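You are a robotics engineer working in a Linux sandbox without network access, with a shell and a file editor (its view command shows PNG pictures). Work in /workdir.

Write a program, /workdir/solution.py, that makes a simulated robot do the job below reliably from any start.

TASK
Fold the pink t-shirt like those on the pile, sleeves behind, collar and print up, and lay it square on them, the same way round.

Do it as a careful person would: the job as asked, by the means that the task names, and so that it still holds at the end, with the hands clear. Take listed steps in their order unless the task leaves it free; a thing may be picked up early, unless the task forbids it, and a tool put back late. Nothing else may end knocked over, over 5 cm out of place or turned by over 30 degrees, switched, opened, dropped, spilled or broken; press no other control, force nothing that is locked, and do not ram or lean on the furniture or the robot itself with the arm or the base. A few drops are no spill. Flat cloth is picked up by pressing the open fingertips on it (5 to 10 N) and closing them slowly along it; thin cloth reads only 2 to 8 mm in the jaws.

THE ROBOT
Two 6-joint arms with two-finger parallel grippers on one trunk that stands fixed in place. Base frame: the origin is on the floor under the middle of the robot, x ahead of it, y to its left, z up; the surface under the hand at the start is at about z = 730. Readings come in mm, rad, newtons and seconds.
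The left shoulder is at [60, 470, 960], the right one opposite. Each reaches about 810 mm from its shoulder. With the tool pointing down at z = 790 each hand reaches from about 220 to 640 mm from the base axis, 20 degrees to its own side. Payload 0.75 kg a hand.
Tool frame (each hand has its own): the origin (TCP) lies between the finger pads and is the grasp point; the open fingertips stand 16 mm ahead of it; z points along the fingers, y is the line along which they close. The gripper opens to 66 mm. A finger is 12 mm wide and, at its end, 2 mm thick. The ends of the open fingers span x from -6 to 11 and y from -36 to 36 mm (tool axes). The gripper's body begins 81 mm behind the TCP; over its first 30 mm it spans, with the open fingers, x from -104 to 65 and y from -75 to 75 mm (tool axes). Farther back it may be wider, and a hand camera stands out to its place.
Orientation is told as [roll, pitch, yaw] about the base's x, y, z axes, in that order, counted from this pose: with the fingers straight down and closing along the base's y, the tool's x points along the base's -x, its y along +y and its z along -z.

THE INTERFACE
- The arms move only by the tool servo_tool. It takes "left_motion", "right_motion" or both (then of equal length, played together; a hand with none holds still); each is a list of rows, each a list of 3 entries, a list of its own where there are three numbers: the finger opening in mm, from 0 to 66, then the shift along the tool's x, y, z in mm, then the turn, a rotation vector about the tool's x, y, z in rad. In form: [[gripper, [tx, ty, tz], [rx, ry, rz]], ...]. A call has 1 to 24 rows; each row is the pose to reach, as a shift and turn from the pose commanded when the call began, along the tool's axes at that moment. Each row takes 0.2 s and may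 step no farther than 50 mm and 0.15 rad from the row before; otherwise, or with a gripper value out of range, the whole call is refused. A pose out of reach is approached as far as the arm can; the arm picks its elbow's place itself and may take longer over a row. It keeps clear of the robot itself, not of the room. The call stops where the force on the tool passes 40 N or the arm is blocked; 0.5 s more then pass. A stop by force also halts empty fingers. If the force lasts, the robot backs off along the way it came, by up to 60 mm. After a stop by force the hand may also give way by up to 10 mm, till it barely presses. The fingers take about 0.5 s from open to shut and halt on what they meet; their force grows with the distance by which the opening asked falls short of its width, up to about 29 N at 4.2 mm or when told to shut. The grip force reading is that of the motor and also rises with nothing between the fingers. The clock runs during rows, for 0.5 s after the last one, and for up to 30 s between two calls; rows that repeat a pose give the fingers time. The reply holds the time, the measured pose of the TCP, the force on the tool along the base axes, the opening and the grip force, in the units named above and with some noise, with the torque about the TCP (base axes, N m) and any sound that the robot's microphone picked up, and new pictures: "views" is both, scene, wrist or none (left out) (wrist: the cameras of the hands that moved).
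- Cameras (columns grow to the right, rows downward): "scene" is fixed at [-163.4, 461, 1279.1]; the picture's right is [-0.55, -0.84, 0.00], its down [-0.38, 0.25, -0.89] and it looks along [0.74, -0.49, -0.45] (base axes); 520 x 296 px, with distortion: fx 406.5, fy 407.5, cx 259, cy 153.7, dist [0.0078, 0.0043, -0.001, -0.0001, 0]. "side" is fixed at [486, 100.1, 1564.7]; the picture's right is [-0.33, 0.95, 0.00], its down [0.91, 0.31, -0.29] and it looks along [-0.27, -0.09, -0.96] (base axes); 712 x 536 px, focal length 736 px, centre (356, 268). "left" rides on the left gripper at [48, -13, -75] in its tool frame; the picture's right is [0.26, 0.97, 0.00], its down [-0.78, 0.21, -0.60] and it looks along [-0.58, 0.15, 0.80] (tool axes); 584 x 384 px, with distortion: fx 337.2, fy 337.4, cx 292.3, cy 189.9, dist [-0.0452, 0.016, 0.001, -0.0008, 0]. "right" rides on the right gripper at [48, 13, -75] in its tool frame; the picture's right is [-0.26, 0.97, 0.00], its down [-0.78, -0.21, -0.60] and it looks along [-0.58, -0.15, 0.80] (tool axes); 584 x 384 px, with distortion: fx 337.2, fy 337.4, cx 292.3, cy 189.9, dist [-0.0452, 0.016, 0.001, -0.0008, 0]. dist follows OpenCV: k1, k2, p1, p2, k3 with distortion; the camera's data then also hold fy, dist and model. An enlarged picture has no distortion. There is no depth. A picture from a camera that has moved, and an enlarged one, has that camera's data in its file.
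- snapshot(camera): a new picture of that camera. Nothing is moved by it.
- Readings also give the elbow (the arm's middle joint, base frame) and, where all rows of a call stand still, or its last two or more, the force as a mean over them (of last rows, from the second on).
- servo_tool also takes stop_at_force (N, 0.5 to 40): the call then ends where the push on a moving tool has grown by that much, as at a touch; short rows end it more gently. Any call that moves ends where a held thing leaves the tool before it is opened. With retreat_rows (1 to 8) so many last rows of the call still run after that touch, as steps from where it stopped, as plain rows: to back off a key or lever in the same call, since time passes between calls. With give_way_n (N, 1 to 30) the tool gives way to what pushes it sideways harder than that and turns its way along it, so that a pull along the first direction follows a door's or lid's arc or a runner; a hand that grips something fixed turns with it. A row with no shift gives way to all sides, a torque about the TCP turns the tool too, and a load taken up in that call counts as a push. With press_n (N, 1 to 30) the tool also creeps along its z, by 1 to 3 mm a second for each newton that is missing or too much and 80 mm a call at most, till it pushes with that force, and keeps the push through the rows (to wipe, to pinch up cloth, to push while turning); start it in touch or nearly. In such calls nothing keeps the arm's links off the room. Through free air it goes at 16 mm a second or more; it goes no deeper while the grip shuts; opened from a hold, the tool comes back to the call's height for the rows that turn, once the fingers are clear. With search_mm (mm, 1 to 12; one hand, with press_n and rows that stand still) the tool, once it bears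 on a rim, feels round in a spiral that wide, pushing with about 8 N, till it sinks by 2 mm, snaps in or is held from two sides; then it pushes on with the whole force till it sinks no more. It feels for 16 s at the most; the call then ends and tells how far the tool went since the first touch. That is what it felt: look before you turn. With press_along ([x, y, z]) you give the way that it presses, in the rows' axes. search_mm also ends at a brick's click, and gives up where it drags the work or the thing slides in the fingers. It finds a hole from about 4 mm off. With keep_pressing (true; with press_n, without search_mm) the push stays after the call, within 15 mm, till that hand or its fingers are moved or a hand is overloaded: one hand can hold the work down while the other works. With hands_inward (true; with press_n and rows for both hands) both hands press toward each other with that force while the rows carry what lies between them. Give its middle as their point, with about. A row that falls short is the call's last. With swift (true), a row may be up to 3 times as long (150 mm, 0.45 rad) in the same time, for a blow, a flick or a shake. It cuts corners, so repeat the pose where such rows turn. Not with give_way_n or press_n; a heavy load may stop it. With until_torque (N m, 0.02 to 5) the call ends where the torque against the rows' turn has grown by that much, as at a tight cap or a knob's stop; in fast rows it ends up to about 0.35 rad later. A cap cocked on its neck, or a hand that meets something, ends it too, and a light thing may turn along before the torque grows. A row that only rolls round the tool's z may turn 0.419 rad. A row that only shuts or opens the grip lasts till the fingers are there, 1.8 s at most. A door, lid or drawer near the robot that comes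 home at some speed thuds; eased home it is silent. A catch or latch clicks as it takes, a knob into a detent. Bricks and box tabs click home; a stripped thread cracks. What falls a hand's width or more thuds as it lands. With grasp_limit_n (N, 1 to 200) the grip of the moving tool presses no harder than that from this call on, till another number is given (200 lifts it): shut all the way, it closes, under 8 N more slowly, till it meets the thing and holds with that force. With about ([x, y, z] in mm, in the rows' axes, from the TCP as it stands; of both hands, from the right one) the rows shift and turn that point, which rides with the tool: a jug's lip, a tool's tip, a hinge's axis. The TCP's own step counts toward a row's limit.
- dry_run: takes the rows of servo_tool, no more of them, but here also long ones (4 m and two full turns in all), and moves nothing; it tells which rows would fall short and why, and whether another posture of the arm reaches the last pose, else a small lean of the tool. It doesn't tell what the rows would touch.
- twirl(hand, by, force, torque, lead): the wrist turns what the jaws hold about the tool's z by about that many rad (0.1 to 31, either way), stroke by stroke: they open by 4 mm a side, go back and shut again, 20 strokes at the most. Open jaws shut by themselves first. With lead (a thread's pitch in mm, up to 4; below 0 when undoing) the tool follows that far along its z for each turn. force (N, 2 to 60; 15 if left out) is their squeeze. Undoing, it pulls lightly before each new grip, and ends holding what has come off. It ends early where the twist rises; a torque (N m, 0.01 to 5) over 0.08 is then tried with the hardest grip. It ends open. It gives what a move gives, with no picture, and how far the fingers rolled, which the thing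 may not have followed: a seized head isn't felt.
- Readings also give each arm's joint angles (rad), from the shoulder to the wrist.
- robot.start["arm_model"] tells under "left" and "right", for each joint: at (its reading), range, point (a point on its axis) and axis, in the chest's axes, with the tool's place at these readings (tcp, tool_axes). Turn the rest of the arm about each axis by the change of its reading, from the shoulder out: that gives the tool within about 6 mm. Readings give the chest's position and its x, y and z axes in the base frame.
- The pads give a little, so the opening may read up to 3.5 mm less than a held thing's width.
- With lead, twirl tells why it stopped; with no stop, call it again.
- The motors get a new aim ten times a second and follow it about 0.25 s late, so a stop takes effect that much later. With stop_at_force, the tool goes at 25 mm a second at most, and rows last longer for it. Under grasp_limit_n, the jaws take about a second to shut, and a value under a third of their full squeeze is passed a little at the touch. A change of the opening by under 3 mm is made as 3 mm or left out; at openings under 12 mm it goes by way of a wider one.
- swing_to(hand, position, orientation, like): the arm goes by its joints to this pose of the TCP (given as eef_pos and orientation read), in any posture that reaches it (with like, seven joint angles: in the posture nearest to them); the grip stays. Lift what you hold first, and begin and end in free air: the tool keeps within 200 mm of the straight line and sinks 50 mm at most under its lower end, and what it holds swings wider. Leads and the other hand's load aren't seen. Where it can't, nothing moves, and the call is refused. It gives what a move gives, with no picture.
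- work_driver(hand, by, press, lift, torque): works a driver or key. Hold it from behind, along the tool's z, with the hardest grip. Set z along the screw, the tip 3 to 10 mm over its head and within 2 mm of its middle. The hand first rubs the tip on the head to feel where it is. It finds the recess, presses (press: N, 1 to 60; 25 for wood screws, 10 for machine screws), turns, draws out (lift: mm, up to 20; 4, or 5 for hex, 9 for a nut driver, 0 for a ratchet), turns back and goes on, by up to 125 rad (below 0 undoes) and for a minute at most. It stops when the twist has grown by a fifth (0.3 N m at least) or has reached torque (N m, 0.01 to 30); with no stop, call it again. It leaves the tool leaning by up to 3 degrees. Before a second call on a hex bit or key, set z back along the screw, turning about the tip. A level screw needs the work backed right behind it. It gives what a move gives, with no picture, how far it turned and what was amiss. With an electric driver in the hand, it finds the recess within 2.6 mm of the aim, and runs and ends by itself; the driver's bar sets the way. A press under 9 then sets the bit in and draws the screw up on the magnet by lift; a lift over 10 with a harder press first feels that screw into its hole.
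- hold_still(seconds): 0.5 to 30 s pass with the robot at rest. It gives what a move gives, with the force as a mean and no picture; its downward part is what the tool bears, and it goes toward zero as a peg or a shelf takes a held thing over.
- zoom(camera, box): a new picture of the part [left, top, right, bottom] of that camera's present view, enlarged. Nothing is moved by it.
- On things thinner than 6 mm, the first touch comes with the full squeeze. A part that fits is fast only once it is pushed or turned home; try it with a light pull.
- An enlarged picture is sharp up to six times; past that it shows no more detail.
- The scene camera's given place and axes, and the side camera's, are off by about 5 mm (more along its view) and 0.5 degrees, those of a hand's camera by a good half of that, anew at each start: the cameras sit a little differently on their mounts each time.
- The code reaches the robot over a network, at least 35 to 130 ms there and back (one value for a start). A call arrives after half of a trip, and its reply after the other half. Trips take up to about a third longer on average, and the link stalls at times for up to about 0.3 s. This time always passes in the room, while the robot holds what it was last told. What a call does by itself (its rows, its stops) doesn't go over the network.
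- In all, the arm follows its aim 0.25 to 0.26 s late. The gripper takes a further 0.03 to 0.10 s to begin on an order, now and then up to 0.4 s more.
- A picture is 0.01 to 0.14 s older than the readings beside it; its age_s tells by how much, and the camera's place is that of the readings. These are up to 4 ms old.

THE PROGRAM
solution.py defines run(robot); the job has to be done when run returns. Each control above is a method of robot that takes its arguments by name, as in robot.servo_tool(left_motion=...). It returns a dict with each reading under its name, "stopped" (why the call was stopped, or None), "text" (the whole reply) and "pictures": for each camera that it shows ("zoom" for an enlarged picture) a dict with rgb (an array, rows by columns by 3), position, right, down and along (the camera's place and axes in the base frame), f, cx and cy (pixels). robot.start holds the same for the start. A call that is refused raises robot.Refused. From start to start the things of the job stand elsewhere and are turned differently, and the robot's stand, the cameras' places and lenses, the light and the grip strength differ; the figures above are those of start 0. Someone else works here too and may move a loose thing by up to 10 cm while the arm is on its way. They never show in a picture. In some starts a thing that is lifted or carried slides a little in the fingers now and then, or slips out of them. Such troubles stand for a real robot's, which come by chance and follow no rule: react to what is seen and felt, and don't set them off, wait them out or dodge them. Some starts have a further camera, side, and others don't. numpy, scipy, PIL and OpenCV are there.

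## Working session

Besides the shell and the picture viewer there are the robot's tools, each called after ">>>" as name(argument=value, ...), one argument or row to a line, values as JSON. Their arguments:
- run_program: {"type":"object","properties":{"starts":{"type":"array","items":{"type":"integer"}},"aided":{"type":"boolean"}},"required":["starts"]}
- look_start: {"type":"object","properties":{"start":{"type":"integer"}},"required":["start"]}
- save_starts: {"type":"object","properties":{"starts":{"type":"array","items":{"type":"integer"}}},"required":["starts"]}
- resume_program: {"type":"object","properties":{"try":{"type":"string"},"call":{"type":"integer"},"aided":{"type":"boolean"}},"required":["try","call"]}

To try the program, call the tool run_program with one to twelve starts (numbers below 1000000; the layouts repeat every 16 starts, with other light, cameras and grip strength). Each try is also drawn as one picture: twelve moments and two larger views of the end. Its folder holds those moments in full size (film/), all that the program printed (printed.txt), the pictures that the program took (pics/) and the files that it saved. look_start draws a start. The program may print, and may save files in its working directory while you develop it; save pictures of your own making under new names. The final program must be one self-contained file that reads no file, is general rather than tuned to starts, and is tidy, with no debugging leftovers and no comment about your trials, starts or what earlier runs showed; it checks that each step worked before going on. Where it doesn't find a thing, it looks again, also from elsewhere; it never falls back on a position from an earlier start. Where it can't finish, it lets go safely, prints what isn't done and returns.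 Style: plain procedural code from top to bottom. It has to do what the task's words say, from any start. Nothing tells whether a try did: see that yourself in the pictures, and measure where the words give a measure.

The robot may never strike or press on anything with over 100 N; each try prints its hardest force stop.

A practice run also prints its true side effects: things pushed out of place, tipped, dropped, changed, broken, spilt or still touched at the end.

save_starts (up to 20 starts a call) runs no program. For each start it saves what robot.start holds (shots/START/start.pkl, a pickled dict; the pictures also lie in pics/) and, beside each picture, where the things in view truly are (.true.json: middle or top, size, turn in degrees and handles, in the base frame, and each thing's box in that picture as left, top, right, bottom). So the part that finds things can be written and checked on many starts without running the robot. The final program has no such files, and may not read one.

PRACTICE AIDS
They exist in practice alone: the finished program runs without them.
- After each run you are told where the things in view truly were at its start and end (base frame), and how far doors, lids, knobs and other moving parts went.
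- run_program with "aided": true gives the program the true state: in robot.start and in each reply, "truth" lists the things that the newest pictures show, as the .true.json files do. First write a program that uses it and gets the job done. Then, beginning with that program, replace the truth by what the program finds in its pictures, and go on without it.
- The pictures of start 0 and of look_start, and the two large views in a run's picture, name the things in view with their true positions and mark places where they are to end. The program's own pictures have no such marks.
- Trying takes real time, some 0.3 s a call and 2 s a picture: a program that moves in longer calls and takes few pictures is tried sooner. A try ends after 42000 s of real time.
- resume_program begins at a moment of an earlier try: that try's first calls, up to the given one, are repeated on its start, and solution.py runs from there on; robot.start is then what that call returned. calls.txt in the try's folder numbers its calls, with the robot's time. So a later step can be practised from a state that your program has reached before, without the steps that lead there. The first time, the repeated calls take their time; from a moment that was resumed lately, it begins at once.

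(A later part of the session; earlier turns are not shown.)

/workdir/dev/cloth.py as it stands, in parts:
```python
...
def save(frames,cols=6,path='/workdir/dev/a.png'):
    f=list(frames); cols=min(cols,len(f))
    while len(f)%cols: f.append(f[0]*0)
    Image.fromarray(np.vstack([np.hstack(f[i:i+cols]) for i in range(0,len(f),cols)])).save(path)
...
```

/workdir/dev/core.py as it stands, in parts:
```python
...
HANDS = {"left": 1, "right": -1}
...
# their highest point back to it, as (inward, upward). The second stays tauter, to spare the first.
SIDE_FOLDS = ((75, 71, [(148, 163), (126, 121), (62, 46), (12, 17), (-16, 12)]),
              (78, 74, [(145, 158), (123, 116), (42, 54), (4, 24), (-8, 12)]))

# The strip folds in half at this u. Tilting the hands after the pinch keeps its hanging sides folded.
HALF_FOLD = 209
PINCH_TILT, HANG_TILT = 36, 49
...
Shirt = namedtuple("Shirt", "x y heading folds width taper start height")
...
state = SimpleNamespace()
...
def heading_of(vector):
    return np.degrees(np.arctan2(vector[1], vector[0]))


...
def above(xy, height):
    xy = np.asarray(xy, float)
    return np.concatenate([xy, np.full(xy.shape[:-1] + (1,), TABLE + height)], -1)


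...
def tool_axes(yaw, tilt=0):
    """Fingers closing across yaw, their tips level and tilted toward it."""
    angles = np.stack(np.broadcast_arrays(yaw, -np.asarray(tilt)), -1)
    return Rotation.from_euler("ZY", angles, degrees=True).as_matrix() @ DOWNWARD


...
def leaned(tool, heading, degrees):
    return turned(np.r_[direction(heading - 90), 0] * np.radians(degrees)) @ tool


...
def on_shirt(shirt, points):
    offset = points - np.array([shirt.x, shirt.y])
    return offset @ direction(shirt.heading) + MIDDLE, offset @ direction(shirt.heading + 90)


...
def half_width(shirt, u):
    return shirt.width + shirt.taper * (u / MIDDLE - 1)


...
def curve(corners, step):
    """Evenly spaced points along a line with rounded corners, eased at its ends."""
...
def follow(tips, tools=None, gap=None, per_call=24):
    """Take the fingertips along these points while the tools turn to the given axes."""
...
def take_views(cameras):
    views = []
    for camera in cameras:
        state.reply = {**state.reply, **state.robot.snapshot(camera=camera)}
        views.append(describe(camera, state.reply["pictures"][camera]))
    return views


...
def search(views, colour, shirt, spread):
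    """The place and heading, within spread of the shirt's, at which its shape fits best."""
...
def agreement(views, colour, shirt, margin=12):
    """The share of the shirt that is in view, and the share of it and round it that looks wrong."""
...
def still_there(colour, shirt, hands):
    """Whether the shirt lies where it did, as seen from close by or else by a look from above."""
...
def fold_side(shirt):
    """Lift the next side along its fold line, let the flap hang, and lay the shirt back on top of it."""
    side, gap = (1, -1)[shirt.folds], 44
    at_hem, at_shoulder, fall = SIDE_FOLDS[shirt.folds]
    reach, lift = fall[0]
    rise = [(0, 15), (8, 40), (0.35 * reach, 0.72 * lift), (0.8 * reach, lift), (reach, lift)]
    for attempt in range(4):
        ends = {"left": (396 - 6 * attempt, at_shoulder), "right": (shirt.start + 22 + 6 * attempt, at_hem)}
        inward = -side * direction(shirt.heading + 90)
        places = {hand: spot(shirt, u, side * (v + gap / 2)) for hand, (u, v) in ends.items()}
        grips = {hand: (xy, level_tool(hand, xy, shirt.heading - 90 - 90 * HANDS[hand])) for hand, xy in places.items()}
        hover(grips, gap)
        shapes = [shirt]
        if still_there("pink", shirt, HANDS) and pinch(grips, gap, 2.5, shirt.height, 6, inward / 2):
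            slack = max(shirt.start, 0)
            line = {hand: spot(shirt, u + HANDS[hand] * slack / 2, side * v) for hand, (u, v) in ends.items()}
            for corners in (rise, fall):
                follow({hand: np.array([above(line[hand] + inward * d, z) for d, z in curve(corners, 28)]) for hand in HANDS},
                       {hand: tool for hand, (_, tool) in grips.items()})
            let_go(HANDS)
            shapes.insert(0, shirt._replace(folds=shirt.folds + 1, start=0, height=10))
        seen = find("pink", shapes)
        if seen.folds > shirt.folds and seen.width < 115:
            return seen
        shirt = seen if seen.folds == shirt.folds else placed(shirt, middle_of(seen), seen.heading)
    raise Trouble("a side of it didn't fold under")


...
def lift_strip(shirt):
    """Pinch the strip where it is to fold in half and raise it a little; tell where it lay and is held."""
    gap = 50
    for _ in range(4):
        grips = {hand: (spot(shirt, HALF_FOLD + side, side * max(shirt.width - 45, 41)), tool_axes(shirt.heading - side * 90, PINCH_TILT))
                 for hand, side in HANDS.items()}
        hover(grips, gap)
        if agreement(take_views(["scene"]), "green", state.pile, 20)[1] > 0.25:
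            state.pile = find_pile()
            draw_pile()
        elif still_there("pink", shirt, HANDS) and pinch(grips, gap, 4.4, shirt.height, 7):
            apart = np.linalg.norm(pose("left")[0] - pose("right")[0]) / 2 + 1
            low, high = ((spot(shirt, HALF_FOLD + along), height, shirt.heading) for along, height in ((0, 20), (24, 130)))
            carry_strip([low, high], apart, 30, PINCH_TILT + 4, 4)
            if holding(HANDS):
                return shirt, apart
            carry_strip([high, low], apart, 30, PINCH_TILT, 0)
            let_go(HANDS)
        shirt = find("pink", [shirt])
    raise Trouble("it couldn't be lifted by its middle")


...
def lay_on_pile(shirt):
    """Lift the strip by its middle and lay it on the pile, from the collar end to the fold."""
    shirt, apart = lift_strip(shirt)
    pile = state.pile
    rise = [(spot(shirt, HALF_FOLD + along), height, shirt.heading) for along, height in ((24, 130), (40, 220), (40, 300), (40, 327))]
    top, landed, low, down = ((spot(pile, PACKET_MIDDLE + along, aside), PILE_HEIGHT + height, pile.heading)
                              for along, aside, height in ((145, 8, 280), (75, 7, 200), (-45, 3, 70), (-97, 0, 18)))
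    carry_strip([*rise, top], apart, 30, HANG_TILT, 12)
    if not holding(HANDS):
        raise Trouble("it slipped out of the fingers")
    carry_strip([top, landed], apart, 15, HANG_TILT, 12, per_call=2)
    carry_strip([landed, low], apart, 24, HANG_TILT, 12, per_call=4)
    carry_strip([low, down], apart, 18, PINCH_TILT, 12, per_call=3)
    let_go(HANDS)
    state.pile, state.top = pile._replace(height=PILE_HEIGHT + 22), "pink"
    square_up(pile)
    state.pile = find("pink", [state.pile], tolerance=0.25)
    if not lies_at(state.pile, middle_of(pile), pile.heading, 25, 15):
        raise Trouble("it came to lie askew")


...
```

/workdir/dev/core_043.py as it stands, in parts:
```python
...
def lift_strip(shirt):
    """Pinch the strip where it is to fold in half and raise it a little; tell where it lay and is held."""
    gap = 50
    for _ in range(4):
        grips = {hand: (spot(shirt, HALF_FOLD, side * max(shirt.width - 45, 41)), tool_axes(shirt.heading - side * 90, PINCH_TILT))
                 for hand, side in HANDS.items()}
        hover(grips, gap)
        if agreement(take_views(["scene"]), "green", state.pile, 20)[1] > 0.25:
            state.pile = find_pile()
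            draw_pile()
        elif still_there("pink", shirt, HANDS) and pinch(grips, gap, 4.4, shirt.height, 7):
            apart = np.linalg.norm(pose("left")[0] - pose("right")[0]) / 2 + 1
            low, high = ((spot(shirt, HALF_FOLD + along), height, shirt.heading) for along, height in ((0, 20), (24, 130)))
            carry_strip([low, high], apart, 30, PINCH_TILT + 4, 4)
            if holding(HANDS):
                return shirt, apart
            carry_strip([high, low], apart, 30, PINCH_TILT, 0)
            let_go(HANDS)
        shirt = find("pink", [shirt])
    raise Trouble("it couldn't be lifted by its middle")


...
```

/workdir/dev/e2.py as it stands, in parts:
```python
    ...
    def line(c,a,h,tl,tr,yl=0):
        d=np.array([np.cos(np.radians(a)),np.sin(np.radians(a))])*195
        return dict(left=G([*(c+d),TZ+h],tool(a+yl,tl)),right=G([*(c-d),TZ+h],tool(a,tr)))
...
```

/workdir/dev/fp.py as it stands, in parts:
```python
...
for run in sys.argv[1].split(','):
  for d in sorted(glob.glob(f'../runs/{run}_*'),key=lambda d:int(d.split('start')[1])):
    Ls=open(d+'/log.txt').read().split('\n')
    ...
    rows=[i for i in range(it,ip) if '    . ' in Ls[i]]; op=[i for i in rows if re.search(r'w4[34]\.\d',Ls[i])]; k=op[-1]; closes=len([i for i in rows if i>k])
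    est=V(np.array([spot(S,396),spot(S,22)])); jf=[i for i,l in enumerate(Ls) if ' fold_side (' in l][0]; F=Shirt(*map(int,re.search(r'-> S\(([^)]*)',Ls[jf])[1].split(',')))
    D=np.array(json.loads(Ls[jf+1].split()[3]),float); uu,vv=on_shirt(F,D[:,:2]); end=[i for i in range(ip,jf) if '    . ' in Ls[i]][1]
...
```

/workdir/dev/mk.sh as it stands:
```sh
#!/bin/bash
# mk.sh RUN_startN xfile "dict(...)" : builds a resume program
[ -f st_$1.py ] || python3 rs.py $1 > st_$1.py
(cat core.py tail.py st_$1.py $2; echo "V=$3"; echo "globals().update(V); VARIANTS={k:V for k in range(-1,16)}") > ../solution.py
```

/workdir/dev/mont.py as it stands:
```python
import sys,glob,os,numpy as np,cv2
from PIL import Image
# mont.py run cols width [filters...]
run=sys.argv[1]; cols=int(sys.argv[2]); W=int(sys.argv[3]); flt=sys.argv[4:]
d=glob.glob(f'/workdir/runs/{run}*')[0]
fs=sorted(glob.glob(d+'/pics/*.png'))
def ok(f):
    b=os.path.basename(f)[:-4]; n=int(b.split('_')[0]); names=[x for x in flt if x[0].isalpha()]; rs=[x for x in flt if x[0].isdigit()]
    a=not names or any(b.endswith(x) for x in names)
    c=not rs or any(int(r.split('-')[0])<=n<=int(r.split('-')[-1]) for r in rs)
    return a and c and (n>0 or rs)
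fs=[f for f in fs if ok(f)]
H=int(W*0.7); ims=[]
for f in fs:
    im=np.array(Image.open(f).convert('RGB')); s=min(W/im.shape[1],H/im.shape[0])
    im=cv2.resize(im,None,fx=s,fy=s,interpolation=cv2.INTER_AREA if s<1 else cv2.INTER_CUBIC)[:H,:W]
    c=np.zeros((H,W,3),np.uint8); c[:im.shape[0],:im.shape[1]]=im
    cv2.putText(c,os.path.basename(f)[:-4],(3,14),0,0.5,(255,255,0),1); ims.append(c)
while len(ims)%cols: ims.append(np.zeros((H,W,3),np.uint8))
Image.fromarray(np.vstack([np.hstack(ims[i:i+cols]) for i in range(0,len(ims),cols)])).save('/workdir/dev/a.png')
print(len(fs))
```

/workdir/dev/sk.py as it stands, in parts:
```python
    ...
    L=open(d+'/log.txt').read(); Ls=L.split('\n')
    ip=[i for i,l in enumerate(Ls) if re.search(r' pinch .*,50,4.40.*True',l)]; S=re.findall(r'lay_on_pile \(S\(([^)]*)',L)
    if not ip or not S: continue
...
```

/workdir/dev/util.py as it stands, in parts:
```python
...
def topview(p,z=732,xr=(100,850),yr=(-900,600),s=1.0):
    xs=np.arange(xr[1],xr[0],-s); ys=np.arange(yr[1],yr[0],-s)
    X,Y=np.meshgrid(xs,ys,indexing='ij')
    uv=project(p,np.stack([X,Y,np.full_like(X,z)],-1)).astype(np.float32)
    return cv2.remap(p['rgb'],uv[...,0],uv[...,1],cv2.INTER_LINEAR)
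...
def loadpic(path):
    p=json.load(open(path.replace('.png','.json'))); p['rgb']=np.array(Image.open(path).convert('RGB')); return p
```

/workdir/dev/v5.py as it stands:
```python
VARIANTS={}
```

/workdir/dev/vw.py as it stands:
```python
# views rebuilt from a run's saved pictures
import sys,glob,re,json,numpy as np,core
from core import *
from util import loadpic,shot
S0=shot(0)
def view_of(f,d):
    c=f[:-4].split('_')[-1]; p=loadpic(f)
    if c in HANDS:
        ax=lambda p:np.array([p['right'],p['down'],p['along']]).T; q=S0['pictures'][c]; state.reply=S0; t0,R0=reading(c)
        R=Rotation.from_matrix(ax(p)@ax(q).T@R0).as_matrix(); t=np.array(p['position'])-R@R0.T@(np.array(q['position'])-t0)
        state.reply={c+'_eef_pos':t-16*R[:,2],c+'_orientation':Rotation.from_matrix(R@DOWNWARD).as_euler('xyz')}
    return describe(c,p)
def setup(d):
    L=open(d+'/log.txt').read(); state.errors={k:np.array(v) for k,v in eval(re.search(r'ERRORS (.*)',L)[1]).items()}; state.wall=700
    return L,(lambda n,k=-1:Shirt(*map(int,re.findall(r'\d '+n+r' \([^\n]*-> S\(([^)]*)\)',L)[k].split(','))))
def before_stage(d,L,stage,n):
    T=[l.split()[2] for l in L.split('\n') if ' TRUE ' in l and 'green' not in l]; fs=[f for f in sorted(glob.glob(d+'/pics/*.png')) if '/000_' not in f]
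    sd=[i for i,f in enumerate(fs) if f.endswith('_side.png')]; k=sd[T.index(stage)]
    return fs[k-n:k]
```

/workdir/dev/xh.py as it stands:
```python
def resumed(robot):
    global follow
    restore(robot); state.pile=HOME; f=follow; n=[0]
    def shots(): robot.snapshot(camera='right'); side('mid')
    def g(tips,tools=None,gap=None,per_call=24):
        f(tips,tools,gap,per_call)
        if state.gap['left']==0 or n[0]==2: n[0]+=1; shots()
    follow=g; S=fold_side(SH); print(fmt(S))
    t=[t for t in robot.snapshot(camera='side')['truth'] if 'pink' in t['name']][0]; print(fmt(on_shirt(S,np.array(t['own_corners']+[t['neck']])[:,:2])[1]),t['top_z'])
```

View /workdir/dev/a.png

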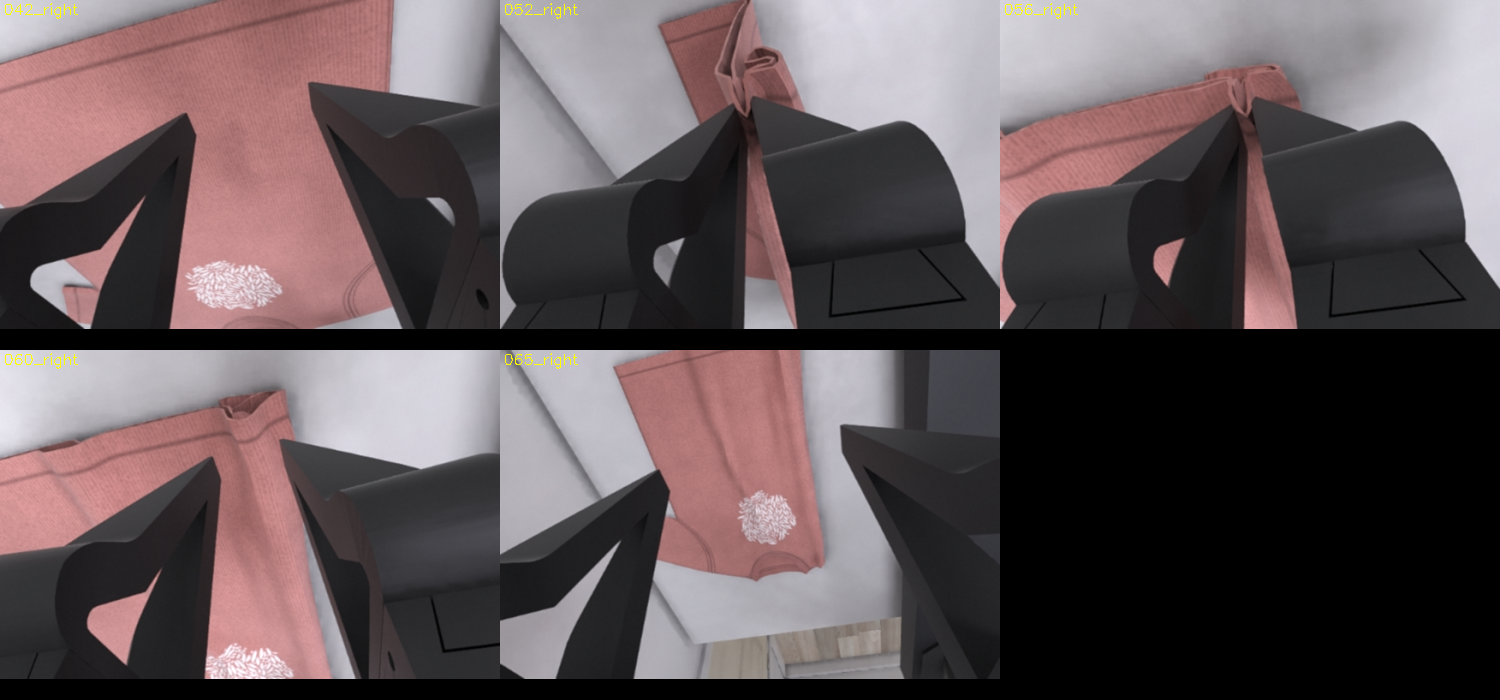

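```bash
cd /workdir/dev; cat > hp.py <<'E'
from vw import *
R=[]
for run in sys.argv[1].split(','):
  for d in sorted(glob.glob(f'../runs/{run}_*'),key=lambda d:int(d.split('start')[1])):
    Ls=open(d+'/log.txt').read().split('\n'); row=[]
    for k,jf in enumerate([i for i,l in enumerate(Ls) if ' fold_side (' in l]):
        ip=[i for i in range(jf) if re.search(r' pinch .*,2\.\d0,.*True',Ls[i])][-1]
        F=Shirt(*map(int,re.search(r'-> S\(([^)]*)',Ls[jf])[1].split(','))); B=Shirt(*map(int,re.search(r'\(S\(([^)]*)',Ls[jf])[1].split(','))); D=np.array(json.loads(Ls[jf+1].split()[3]),float); uu,vv=on_shirt(F,D[:,:2]); s=(1,-1)[k]
        i=ip-2; n=0
        while ' P ' in Ls[i-n]: n+=1
        g=lambda i:re.search(r' r(\[[^]]*\])w([\d.]+)/(\d+)F(\[[^]]*\])',Ls[i]); a,b=g(i),g(i-1); pa,pb=np.array(json.loads(a[1])),np.array(json.loads(b[1]))
        it=[j for j in range(ip) if ' TRUE ' in Ls[j] and 'green' not in Ls[j]][-1]; C=np.array(json.loads(Ls[it].split()[3]),float); uc,_=on_shirt(B,C[:2,:2]); up,vp=on_shirt(B,pa[:2])
        row+=[float(a[2]),int(a[3]),json.loads(b[4])[2],json.loads(a[4])[2],pa[2]-730,n,up-uc[k],s*(vv[k]-vv[4]),half_width(F,22)-s*vv[k]]
    R.append(row); 
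    if len(sys.argv)>2: print(d[-11:].replace('start',''),*['w%.1f/%2d F%2d,%2d z%2d n%d u%3.0f hem%3.0f deep%3.0f |'%tuple(row[j:j+9]) for j in (0,9)])
R=np.array(R); np.set_printoptions(linewidth=200,suppress=True); print(R.mean(0).round(1),R.std(0).round(1),np.corrcoef(R.T)[7].round(1),np.corrcoef(R.T)[16].round(1),sep='\n')
E
python3 hp.py 038,042,043,044 v
```

```text
038_48 w3.3/30 F 9, 8 z 1 n3 u 17 hem 46 deep 44 | w3.0/30 F10,10 z 2 n4 u 22 hem 35 deep 54 |
038_49 w4.5/ 8 F 9, 8 z 1 n3 u 20 hem 43 deep 50 | w4.5/ 9 F 9, 8 z 2 n4 u 18 hem 30 deep 56 |
038_50 w3.2/33 F14, 7 z 2 n3 u 14 hem 50 deep 47 | w3.2/33 F 8, 8 z 3 n4 u 17 hem 28 deep 54 |
038_51 w3.4/22 F10, 8 z 6 n2 u 14 hem 43 deep 46 | w3.8/15 F10, 9 z 7 n3 u 16 hem 32 deep 52 |
038_52 w3.1/32 F 8, 8 z 4 n3 u  9 hem 43 deep 46 | w3.2/34 F 8, 7 z 4 n3 u 17 hem 26 deep 60 |
038_53 w4.0/ 8 F12, 7 z-2 n3 u 29 hem 51 deep 56 | w4.0/ 7 F 8, 8 z-3 n4 u 15 hem 34 deep 49 |
038_54 w4.6/ 7 F 7, 8 z 2 n2 u 19 hem 68 deep 30 | w5.0/ 7 F 7, 8 z 2 n4 u 19 hem 55 deep 32 |
038_55 w3.7/16 F 6, 8 z 6 n3 u 18 hem 45 deep 43 | w3.6/23 F 9, 8 z 7 n4 u 13 hem 31 deep 56 |
038_56 w3.4/31 F 9,10 z 2 n3 u 24 hem 59 deep 48 | w3.1/31 F 8, 8 z 2 n3 u 17 hem 31 deep 48 |
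038_57 w3.1/30 F10, 9 z 5 n2 u 14 hem 49 deep 48 | w3.6/30 F10, 8 z 5 n3 u 15 hem 39 deep 53 |
038_58 w3.0/33 F 6, 8 z 2 n2 u 16 hem 44 deep 39 | w3.0/34 F 8, 9 z 3 n4 u 15 hem 39 deep 58 |
038_61 w3.6/28 F11, 7 z 2 n3 u 18 hem 40 deep 57 | w3.4/28 F 7, 8 z 2 n3 u 14 hem 35 deep 51 |
042_59 w3.7/24 F 8, 9 z 3 n2 u 18 hem 53 deep 48 | w3.3/23 F 8, 8 z 3 n4 u 15 hem 31 deep 54 |
042_60 w3.1/33 F13, 8 z 1 n3 u 19 hem 41 deep 45 | w3.6/33 F 9, 8 z 1 n4 u 19 hem 35 deep 57 |
042_62 w3.5/32 F14, 8 z-2 n3 u 22 hem 72 deep 26 | w3.2/32 F10, 8 z-3 n4 u 19 hem 40 deep 55 |
042_63 w4.2/ 9 F10, 8 z 0 n3 u 20 hem 45 deep 55 | w4.2/ 7 F10, 7 z 0 n4 u 18 hem 40 deep 48 |
042_64 w2.9/33 F 7, 8 z 3 n2 u 17 hem 52 deep 45 | w3.3/33 F 7, 8 z 4 n3 u 19 hem 30 deep 60 |
042_65 w3.1/33 F 9, 8 z 2 n3 u 22 hem 41 deep 54 | w3.1/33 F 8, 7 z 3 n4 u 18 hem 36 deep 53 |
042_66 w4.2/ 7 F 8, 8 z 6 n3 u 14 hem 44 deep 43 | w4.1/ 8 F 8, 8 z 7 n4 u 15 hem 36 deep 59 |
042_67 w4.3/ 9 F15, 7 z 0 n3 u 20 hem 48 deep 48 | w4.3/ 6 F10, 7 z-1 n4 u 21 hem 35 deep 60 |
042_68 w2.8/33 F14, 6 z 2 n3 u 11 hem 41 deep 44 | w3.0/33 F 9, 8 z 2 n4 u 18 hem 27 deep 61 |
042_69 w4.3/ 5 F11, 9 z 3 n3 u 24 hem 52 deep 44 | w4.7/ 5 F 8, 8 z 3 n4 u 13 hem 25 deep 55 |
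042_72 w3.3/31 F11, 8 z-3 n3 u 24 hem 55 deep 47 | w3.3/32 F 9, 8 z-4 n4 u 18 hem 37 deep 58 |
042_77 w3.7/24 F13, 9 z 1 n3 u 26 hem 50 deep 55 | w6.2/ 4 F10, 8 z 1 n4 u 18 hem 28 deep 49 |
043_70 w3.2/33 F 8, 8 z 5 n3 u 18 hem 44 deep 44 | w3.2/33 F 8, 9 z 6 n4 u 14 hem 37 deep 53 |
043_71 w3.5/23 F 7, 8 z 4 n2 u 18 hem 43 deep 45 | w3.5/23 F 7, 7 z 3 n3 u 17 hem 38 deep 47 |
043_73 w3.3/33 F 8, 9 z 2 n3 u 15 hem 52 deep 46 | w3.1/33 F 6, 8 z 2 n3 u 13 hem 35 deep 44 |
043_74 w3.1/31 F10, 7 z 0 n3 u  8 hem 45 deep 42 | w3.1/31 F 8, 7 z 1 n4 u 11 hem 38 deep 52 |
043_75 w3.5/28 F10, 9 z 1 n3 u 22 hem 84 deep 30 | w3.5/27 F 4, 8 z 1 n3 u 16 hem 34 deep 52 |
043_76 w3.3/33 F 9, 7 z 5 n2 u 15 hem 43 deep 44 | w3.3/33 F 9, 8 z 5 n3 u 20 hem 26 deep 62 |
043_78 w3.5/21 F 9, 7 z 5 n2 u 21 hem 51 deep 46 | w4.0/13 F 6, 8 z 5 n3 u 18 hem 37 deep 65 |
043_79 w3.1/33 F16, 8 z 0 n3 u 23 hem 51 deep 43 | w3.1/33 F 7, 7 z 0 n4 u 21 hem 33 deep 50 |
043_80 w2.9/28 F 9, 9 z 4 n3 u 19 hem 44 deep 46 | w3.2/33 F 8, 8 z 5 n4 u 21 hem 21 deep 57 |
043_81 w3.2/33 F 9, 8 z 1 n3 u 19 hem 52 deep 54 | w3.2/33 F10, 9 z 2 n4 u 22 hem 69 deep 13 |
043_82 w3.1/33 F12, 7 z-3 n3 u 15 hem 63 deep 39 | w3.1/33 F 8, 8 z-3 n4 u 25 hem 56 deep 37 |
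043_85 w3.5/33 F16, 7 z 1 n3 u 22 hem 51 deep 51 | w3.0/33 F 6, 8 z 2 n3 u 19 hem 29 deep 56 |
044_83 w3.1/33 F 7, 8 z 6 n3 u 19 hem 95 deep  2 | w3.0/33 F 8, 8 z 6 n4 u 19 hem 35 deep 53 |
044_84 w3.2/28 F16, 6 z 0 n3 u 13 hem 38 deep 44 | w3.5/28 F10, 8 z 0 n4 u 18 hem 28 deep 60 |
044_86 w3.4/33 F11, 8 z 2 n3 u 14 hem 52 deep 42 | w3.4/33 F 6, 7 z 3 n3 u 12 hem 38 deep 51 |
044_87 w3.2/31 F13, 9 z 2 n3 u 18 hem 60 deep 38 | w3.4/31 F 8, 8 z 1 n4 u 21 hem 44 deep 37 |
044_88 w3.4/31 F 8, 8 z 5 n3 u 20 hem 50 deep 47 | w2.9/31 F 8, 9 z 5 n3 u 12 hem 43 deep 45 |
044_89 w3.0/33 F10, 9 z 0 n3 u 16 hem 50 deep 47 | w3.0/33 F 9, 8 z-1 n4 u 13 hem 44 deep 46 |
044_90 w3.5/27 F12, 9 z-1 n3 u 13 hem 60 deep 38 | w4.1/ 8 F 9, 8 z-1 n4 u 16 hem 31 deep 55 |
044_91 w3.5/33 F13, 8 z 0 n3 u 17 hem 68 deep 30 | w3.5/33 F 8, 9 z 0 n4 u 10 hem 42 deep 56 |
044_92 w5.5/ 4 F11, 8 z 0 n3 u 17 hem 44 deep 50 | w5.7/ 5 F10, 8 z-1 n4 u 19 hem 34 deep 55 |
044_93 w3.4/33 F 7, 9 z 3 n2 u 25 hem 42 deep 54 | w3.0/33 F 7, 8 z 2 n3 u 13 hem 32 deep 54 |
044_94 w3.2/33 F15, 7 z-1 n3 u 17 hem 38 deep 50 | w3.2/33 F11, 9 z-1 n4 u 19 hem 40 deep 51 |
044_95 w3.5/13 F10, 9 z 6 n2 u 19 hem 42 deep 52 | w3.9/ 7 F10, 8 z 7 n3 u 18 hem 29 deep 54 |
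[ 3.5 25.9 10.4  8.   2.   2.8 18.2 50.8 44.5  3.6 24.9  8.3  8.   2.1  3.7 17.  35.6 52. ]
[ 0.5  9.5  2.7  0.8  2.4  0.4  4.1 11.2  9.1  0.7 10.9  1.4  0.6  2.8  0.5  3.2  8.2  8.5]
[-0.   0.1 -0.   0.3 -0.1  0.1  0.2  1.  -0.8 -0.   0.1 -0.3  0.  -0.2  0.1  0.1  0.3 -0.2]
[ 0.   0.1 -0.1 -0.  -0.3  0.  -0.   0.3 -0.1 -0.1  0.1  0.1  0.2 -0.3  0.2  0.2  1.  -0.8]
```

```bash
cd /workdir/dev; python3 - <<'E'
s=open('core.py').read()
old="""            for corners in (rise, fall):
                follow({hand: np.array([above(line[hand] + inward * d, z) for d, z in curve(corners, 28)]) for hand in HANDS},
                       {hand: tool for hand, (_, tool) in grips.items()})
"""
new="""            for corners, lean in ((rise, FLAP_LEAN[0]), (fall, FLAP_LEAN[1])):
                follow({hand: np.array([above(line[hand] + inward * d, z) for d, z in curve(corners, 28)]) for hand in HANDS},
                       {hand: leaned(tool, heading_of(inward), lean) for hand, (_, tool) in grips.items()})
"""
assert old in s; s=s.replace(old,new)
s=s.replace("\n# The strip folds in half","FLAP_LEAN = 0, 0\n\n# The strip folds in half")
old="""        if agreement(take_views(["scene"]), "green", state.pile, 20)[1] > 0.25:
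"""
new="""        if not still_there("green", state.pile, ["right"]):
"""
assert old in s; s=s.replace(old,new)
open('core.py','w').write(s)
import core,numpy as np
print(np.round(core.leaned(core.tool_axes(0),0,30)[:,2],2))
E
./mk.sh 044_start83 xh.py "dict(SH=Shirt(399,44,88,0,89,0,1,2),FLAP_LEAN=(35,28),SIDE_FOLDS=((66,71,SIDE_FOLDS[0][2]),SIDE_FOLDS[1]))"; sed -i "s/print('L',L,{k:.*$/print('L',L)/" ../solution.py
```

```text
[ 0.5   0.   -0.87]
```

>>> resume_program(
  try="044_start83",
  call=34,
  aided=true,
)

```text
start 83: the program ran to its end; ended at 51 s after 26 calls; force stops 0; side effects: none; picture: runs/047_start83/film.png
truly, at the start (base frame, mm): stencilled pink t-shirt middle [424.0, 12.0, 732.0], its own corners (two of the hem, then the upper outer ends) [[192.0, 177.0, 732.0], [194.0, -156.0, 732.0], [540.0, -239.0, 733.0], [537.0, 265.0, 733.0]], the middle of its top edge [627.0, 13.0, 732.0], 100% lying open
truly, at the end (base frame, mm): stencilled pink t-shirt middle [428.0, 50.0, 735.0], its own corners (two of the hem, then the upper outer ends) [[349.0, -175.0, 742.0], [551.0, -188.0, 732.0], [652.0, 155.0, 732.0], [452.0, 174.0, 731.0]], the middle of its top edge [407.0, 250.0, 734.0], 78% lying open
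L 3
S(386,44,88,1,81,2,0,10)
[28,-174,-262,-61,-13] 753.0
t 50.6
```

```bash
cd /workdir/dev; rm -f a.png; python3 mont.py 047_start83 3 500 right; grep "    \. " ../runs/047_start83/log.txt | cut -c1-120 | tail -8
```

```text
5
 36.2     . 3 P l[312,220,731]w43.9/0F[-2,4,12] r[305,-154,735]w43.9/0F[-1,-1,9]
 38.9     . 10 P l[329,216,731]w3.4/33F[-4,2,7] r[322,-155,735]w3.1/33F[-5,-2,8]
 40.0     . 3  l[327,220,755]w3.4/33F[-1,-1,-4] r[321,-161,757]w3.1/33F[0,2,-4]
 42.5     . 9  l[479,213,899]w3.4/34F[-3,2,1] r[472,-162,901]w3.1/33F[-2,-3,0]
 45.4     . 10  l[329,217,740]w3.4/33F[1,-2,-3] r[316,-155,741]w3.1/33F[-1,0,0]
 46.7     . 2  l[327,219,739]w24.4/0F[1,-1,-1] r[315,-156,741]w24.1/0F[-1,-1,-1]
 48.2     . 4  l[313,220,806]w24.4/0F[3,-4,-3] r[306,-156,804]w24.1/0F[3,4,-4]
 50.6     . 8  l[345,183,1062]w65.8/0F[-5,4,-4] r[344,-129,1068]w65.7/0F[-5,-6,-5]
```

View /workdir/dev/a.png

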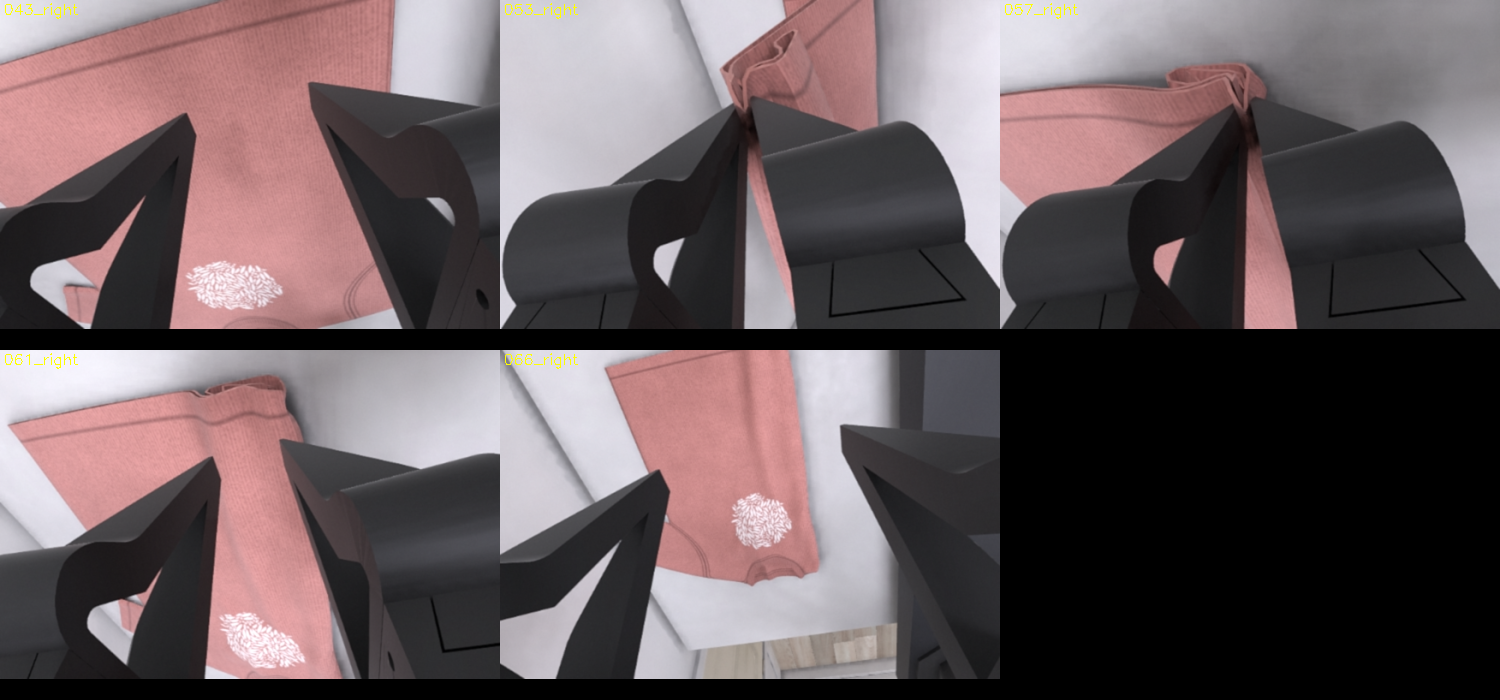

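```bash
cd /workdir/dev; rm -f a.png; cat > cmp.py <<'E'
import sys,glob,numpy as np,cv2
from util import *
ims=[]
for r in sys.argv[1:]:
    f=sorted(glob.glob(f'/workdir/runs/{r}*/pics/*_side.png'))[-1]
    im=np.ascontiguousarray(topview(loadpic(f),738,(270,680),(-220,300),1.0)); cv2.putText(im,r,(3,14),0,.5,(200,0,0)); ims.append(im)
Image.fromarray(np.hstack(ims)).save('a.png')
E
python3 cmp.py 045 046 047
```

```text
(no output)
```

View /workdir/dev/a.png

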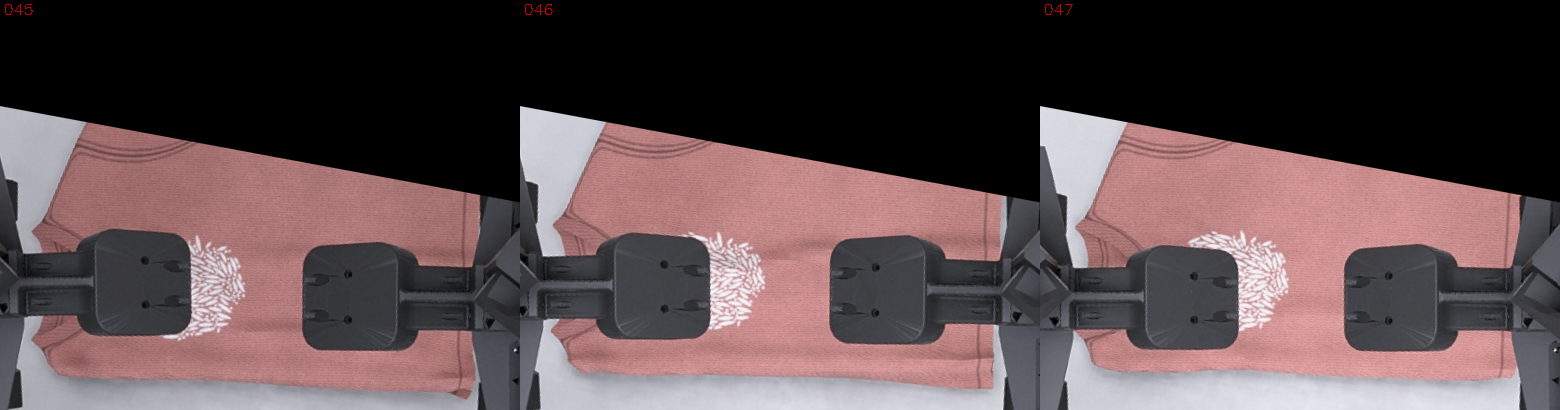

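```bash
cd /workdir/dev; python3 - <<'E'
s=open('core.py').read()
s=s.replace("SIDE_FOLDS = ((75, 71,","SIDE_FOLDS = ((68, 69,").replace("              (78, 74, [","              (73, 76, [")
s=s.replace("FLAP_LEAN = 0, 0\n","FLAP_LEAN = 35, 28\n")
s=s.replace("HALF_FOLD + side, side *","HALF_FOLD, side *")
s=s.replace("((145, 8, 280), (75, 7, 200), (-45, 3, 70), (-97, 0, 18))","((145, 4, 280), (75, 4, 200), (-45, 2, 70), (-97, 0, 18))")
open('core.py','w').write(s)
t=open('tail.py').read()
E
diff core_043.py core.py; cat core.py tail.py v5.py > ../solution.py
```

```text
49,50c49,51
< SIDE_FOLDS = ((74, 70, [(148, 163), (126, 121), (62, 46), (12, 17), (-16, 12)]),
<               (78, 74, [(145, 158), (123, 116), (42, 54), (4, 24), (-8, 12)]))
---
> SIDE_FOLDS = ((68, 69, [(148, 163), (126, 121), (62, 46), (12, 17), (-16, 12)]),
>               (73, 76, [(145, 158), (123, 116), (42, 54), (4, 24), (-8, 12)]))
> FLAP_LEAN = 35, 28
54c55
< PINCH_TILT, HANG_TILT = 36, 50
---
> PINCH_TILT, HANG_TILT = 36, 49
686c687
<             for corners in (rise, fall):
---
>             for corners, lean in ((rise, FLAP_LEAN[0]), (fall, FLAP_LEAN[1])):
688c689
<                        {hand: tool for hand, (_, tool) in grips.items()})
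---
>                        {hand: leaned(tool, heading_of(inward), lean) for hand, (_, tool) in grips.items()})
735c736
<         if agreement(take_views(["scene"]), "green", state.pile, 20)[1] > 0.25:
---
>         if not still_there("green", state.pile, ["right"]):
767,768c768,769
<     top, landed, low, down = ((spot(pile, PACKET_MIDDLE + along), PILE_HEIGHT + height, pile.heading)
<                               for along, height in ((150, 280), (80, 200), (-40, 70), (-98, 18)))
---
>     top, landed, low, down = ((spot(pile, PACKET_MIDDLE + along, aside), PILE_HEIGHT + height, pile.heading)
>                               for along, aside, height in ((145, 4, 280), (75, 4, 200), (-45, 2, 70), (-97, 0, 18)))
```

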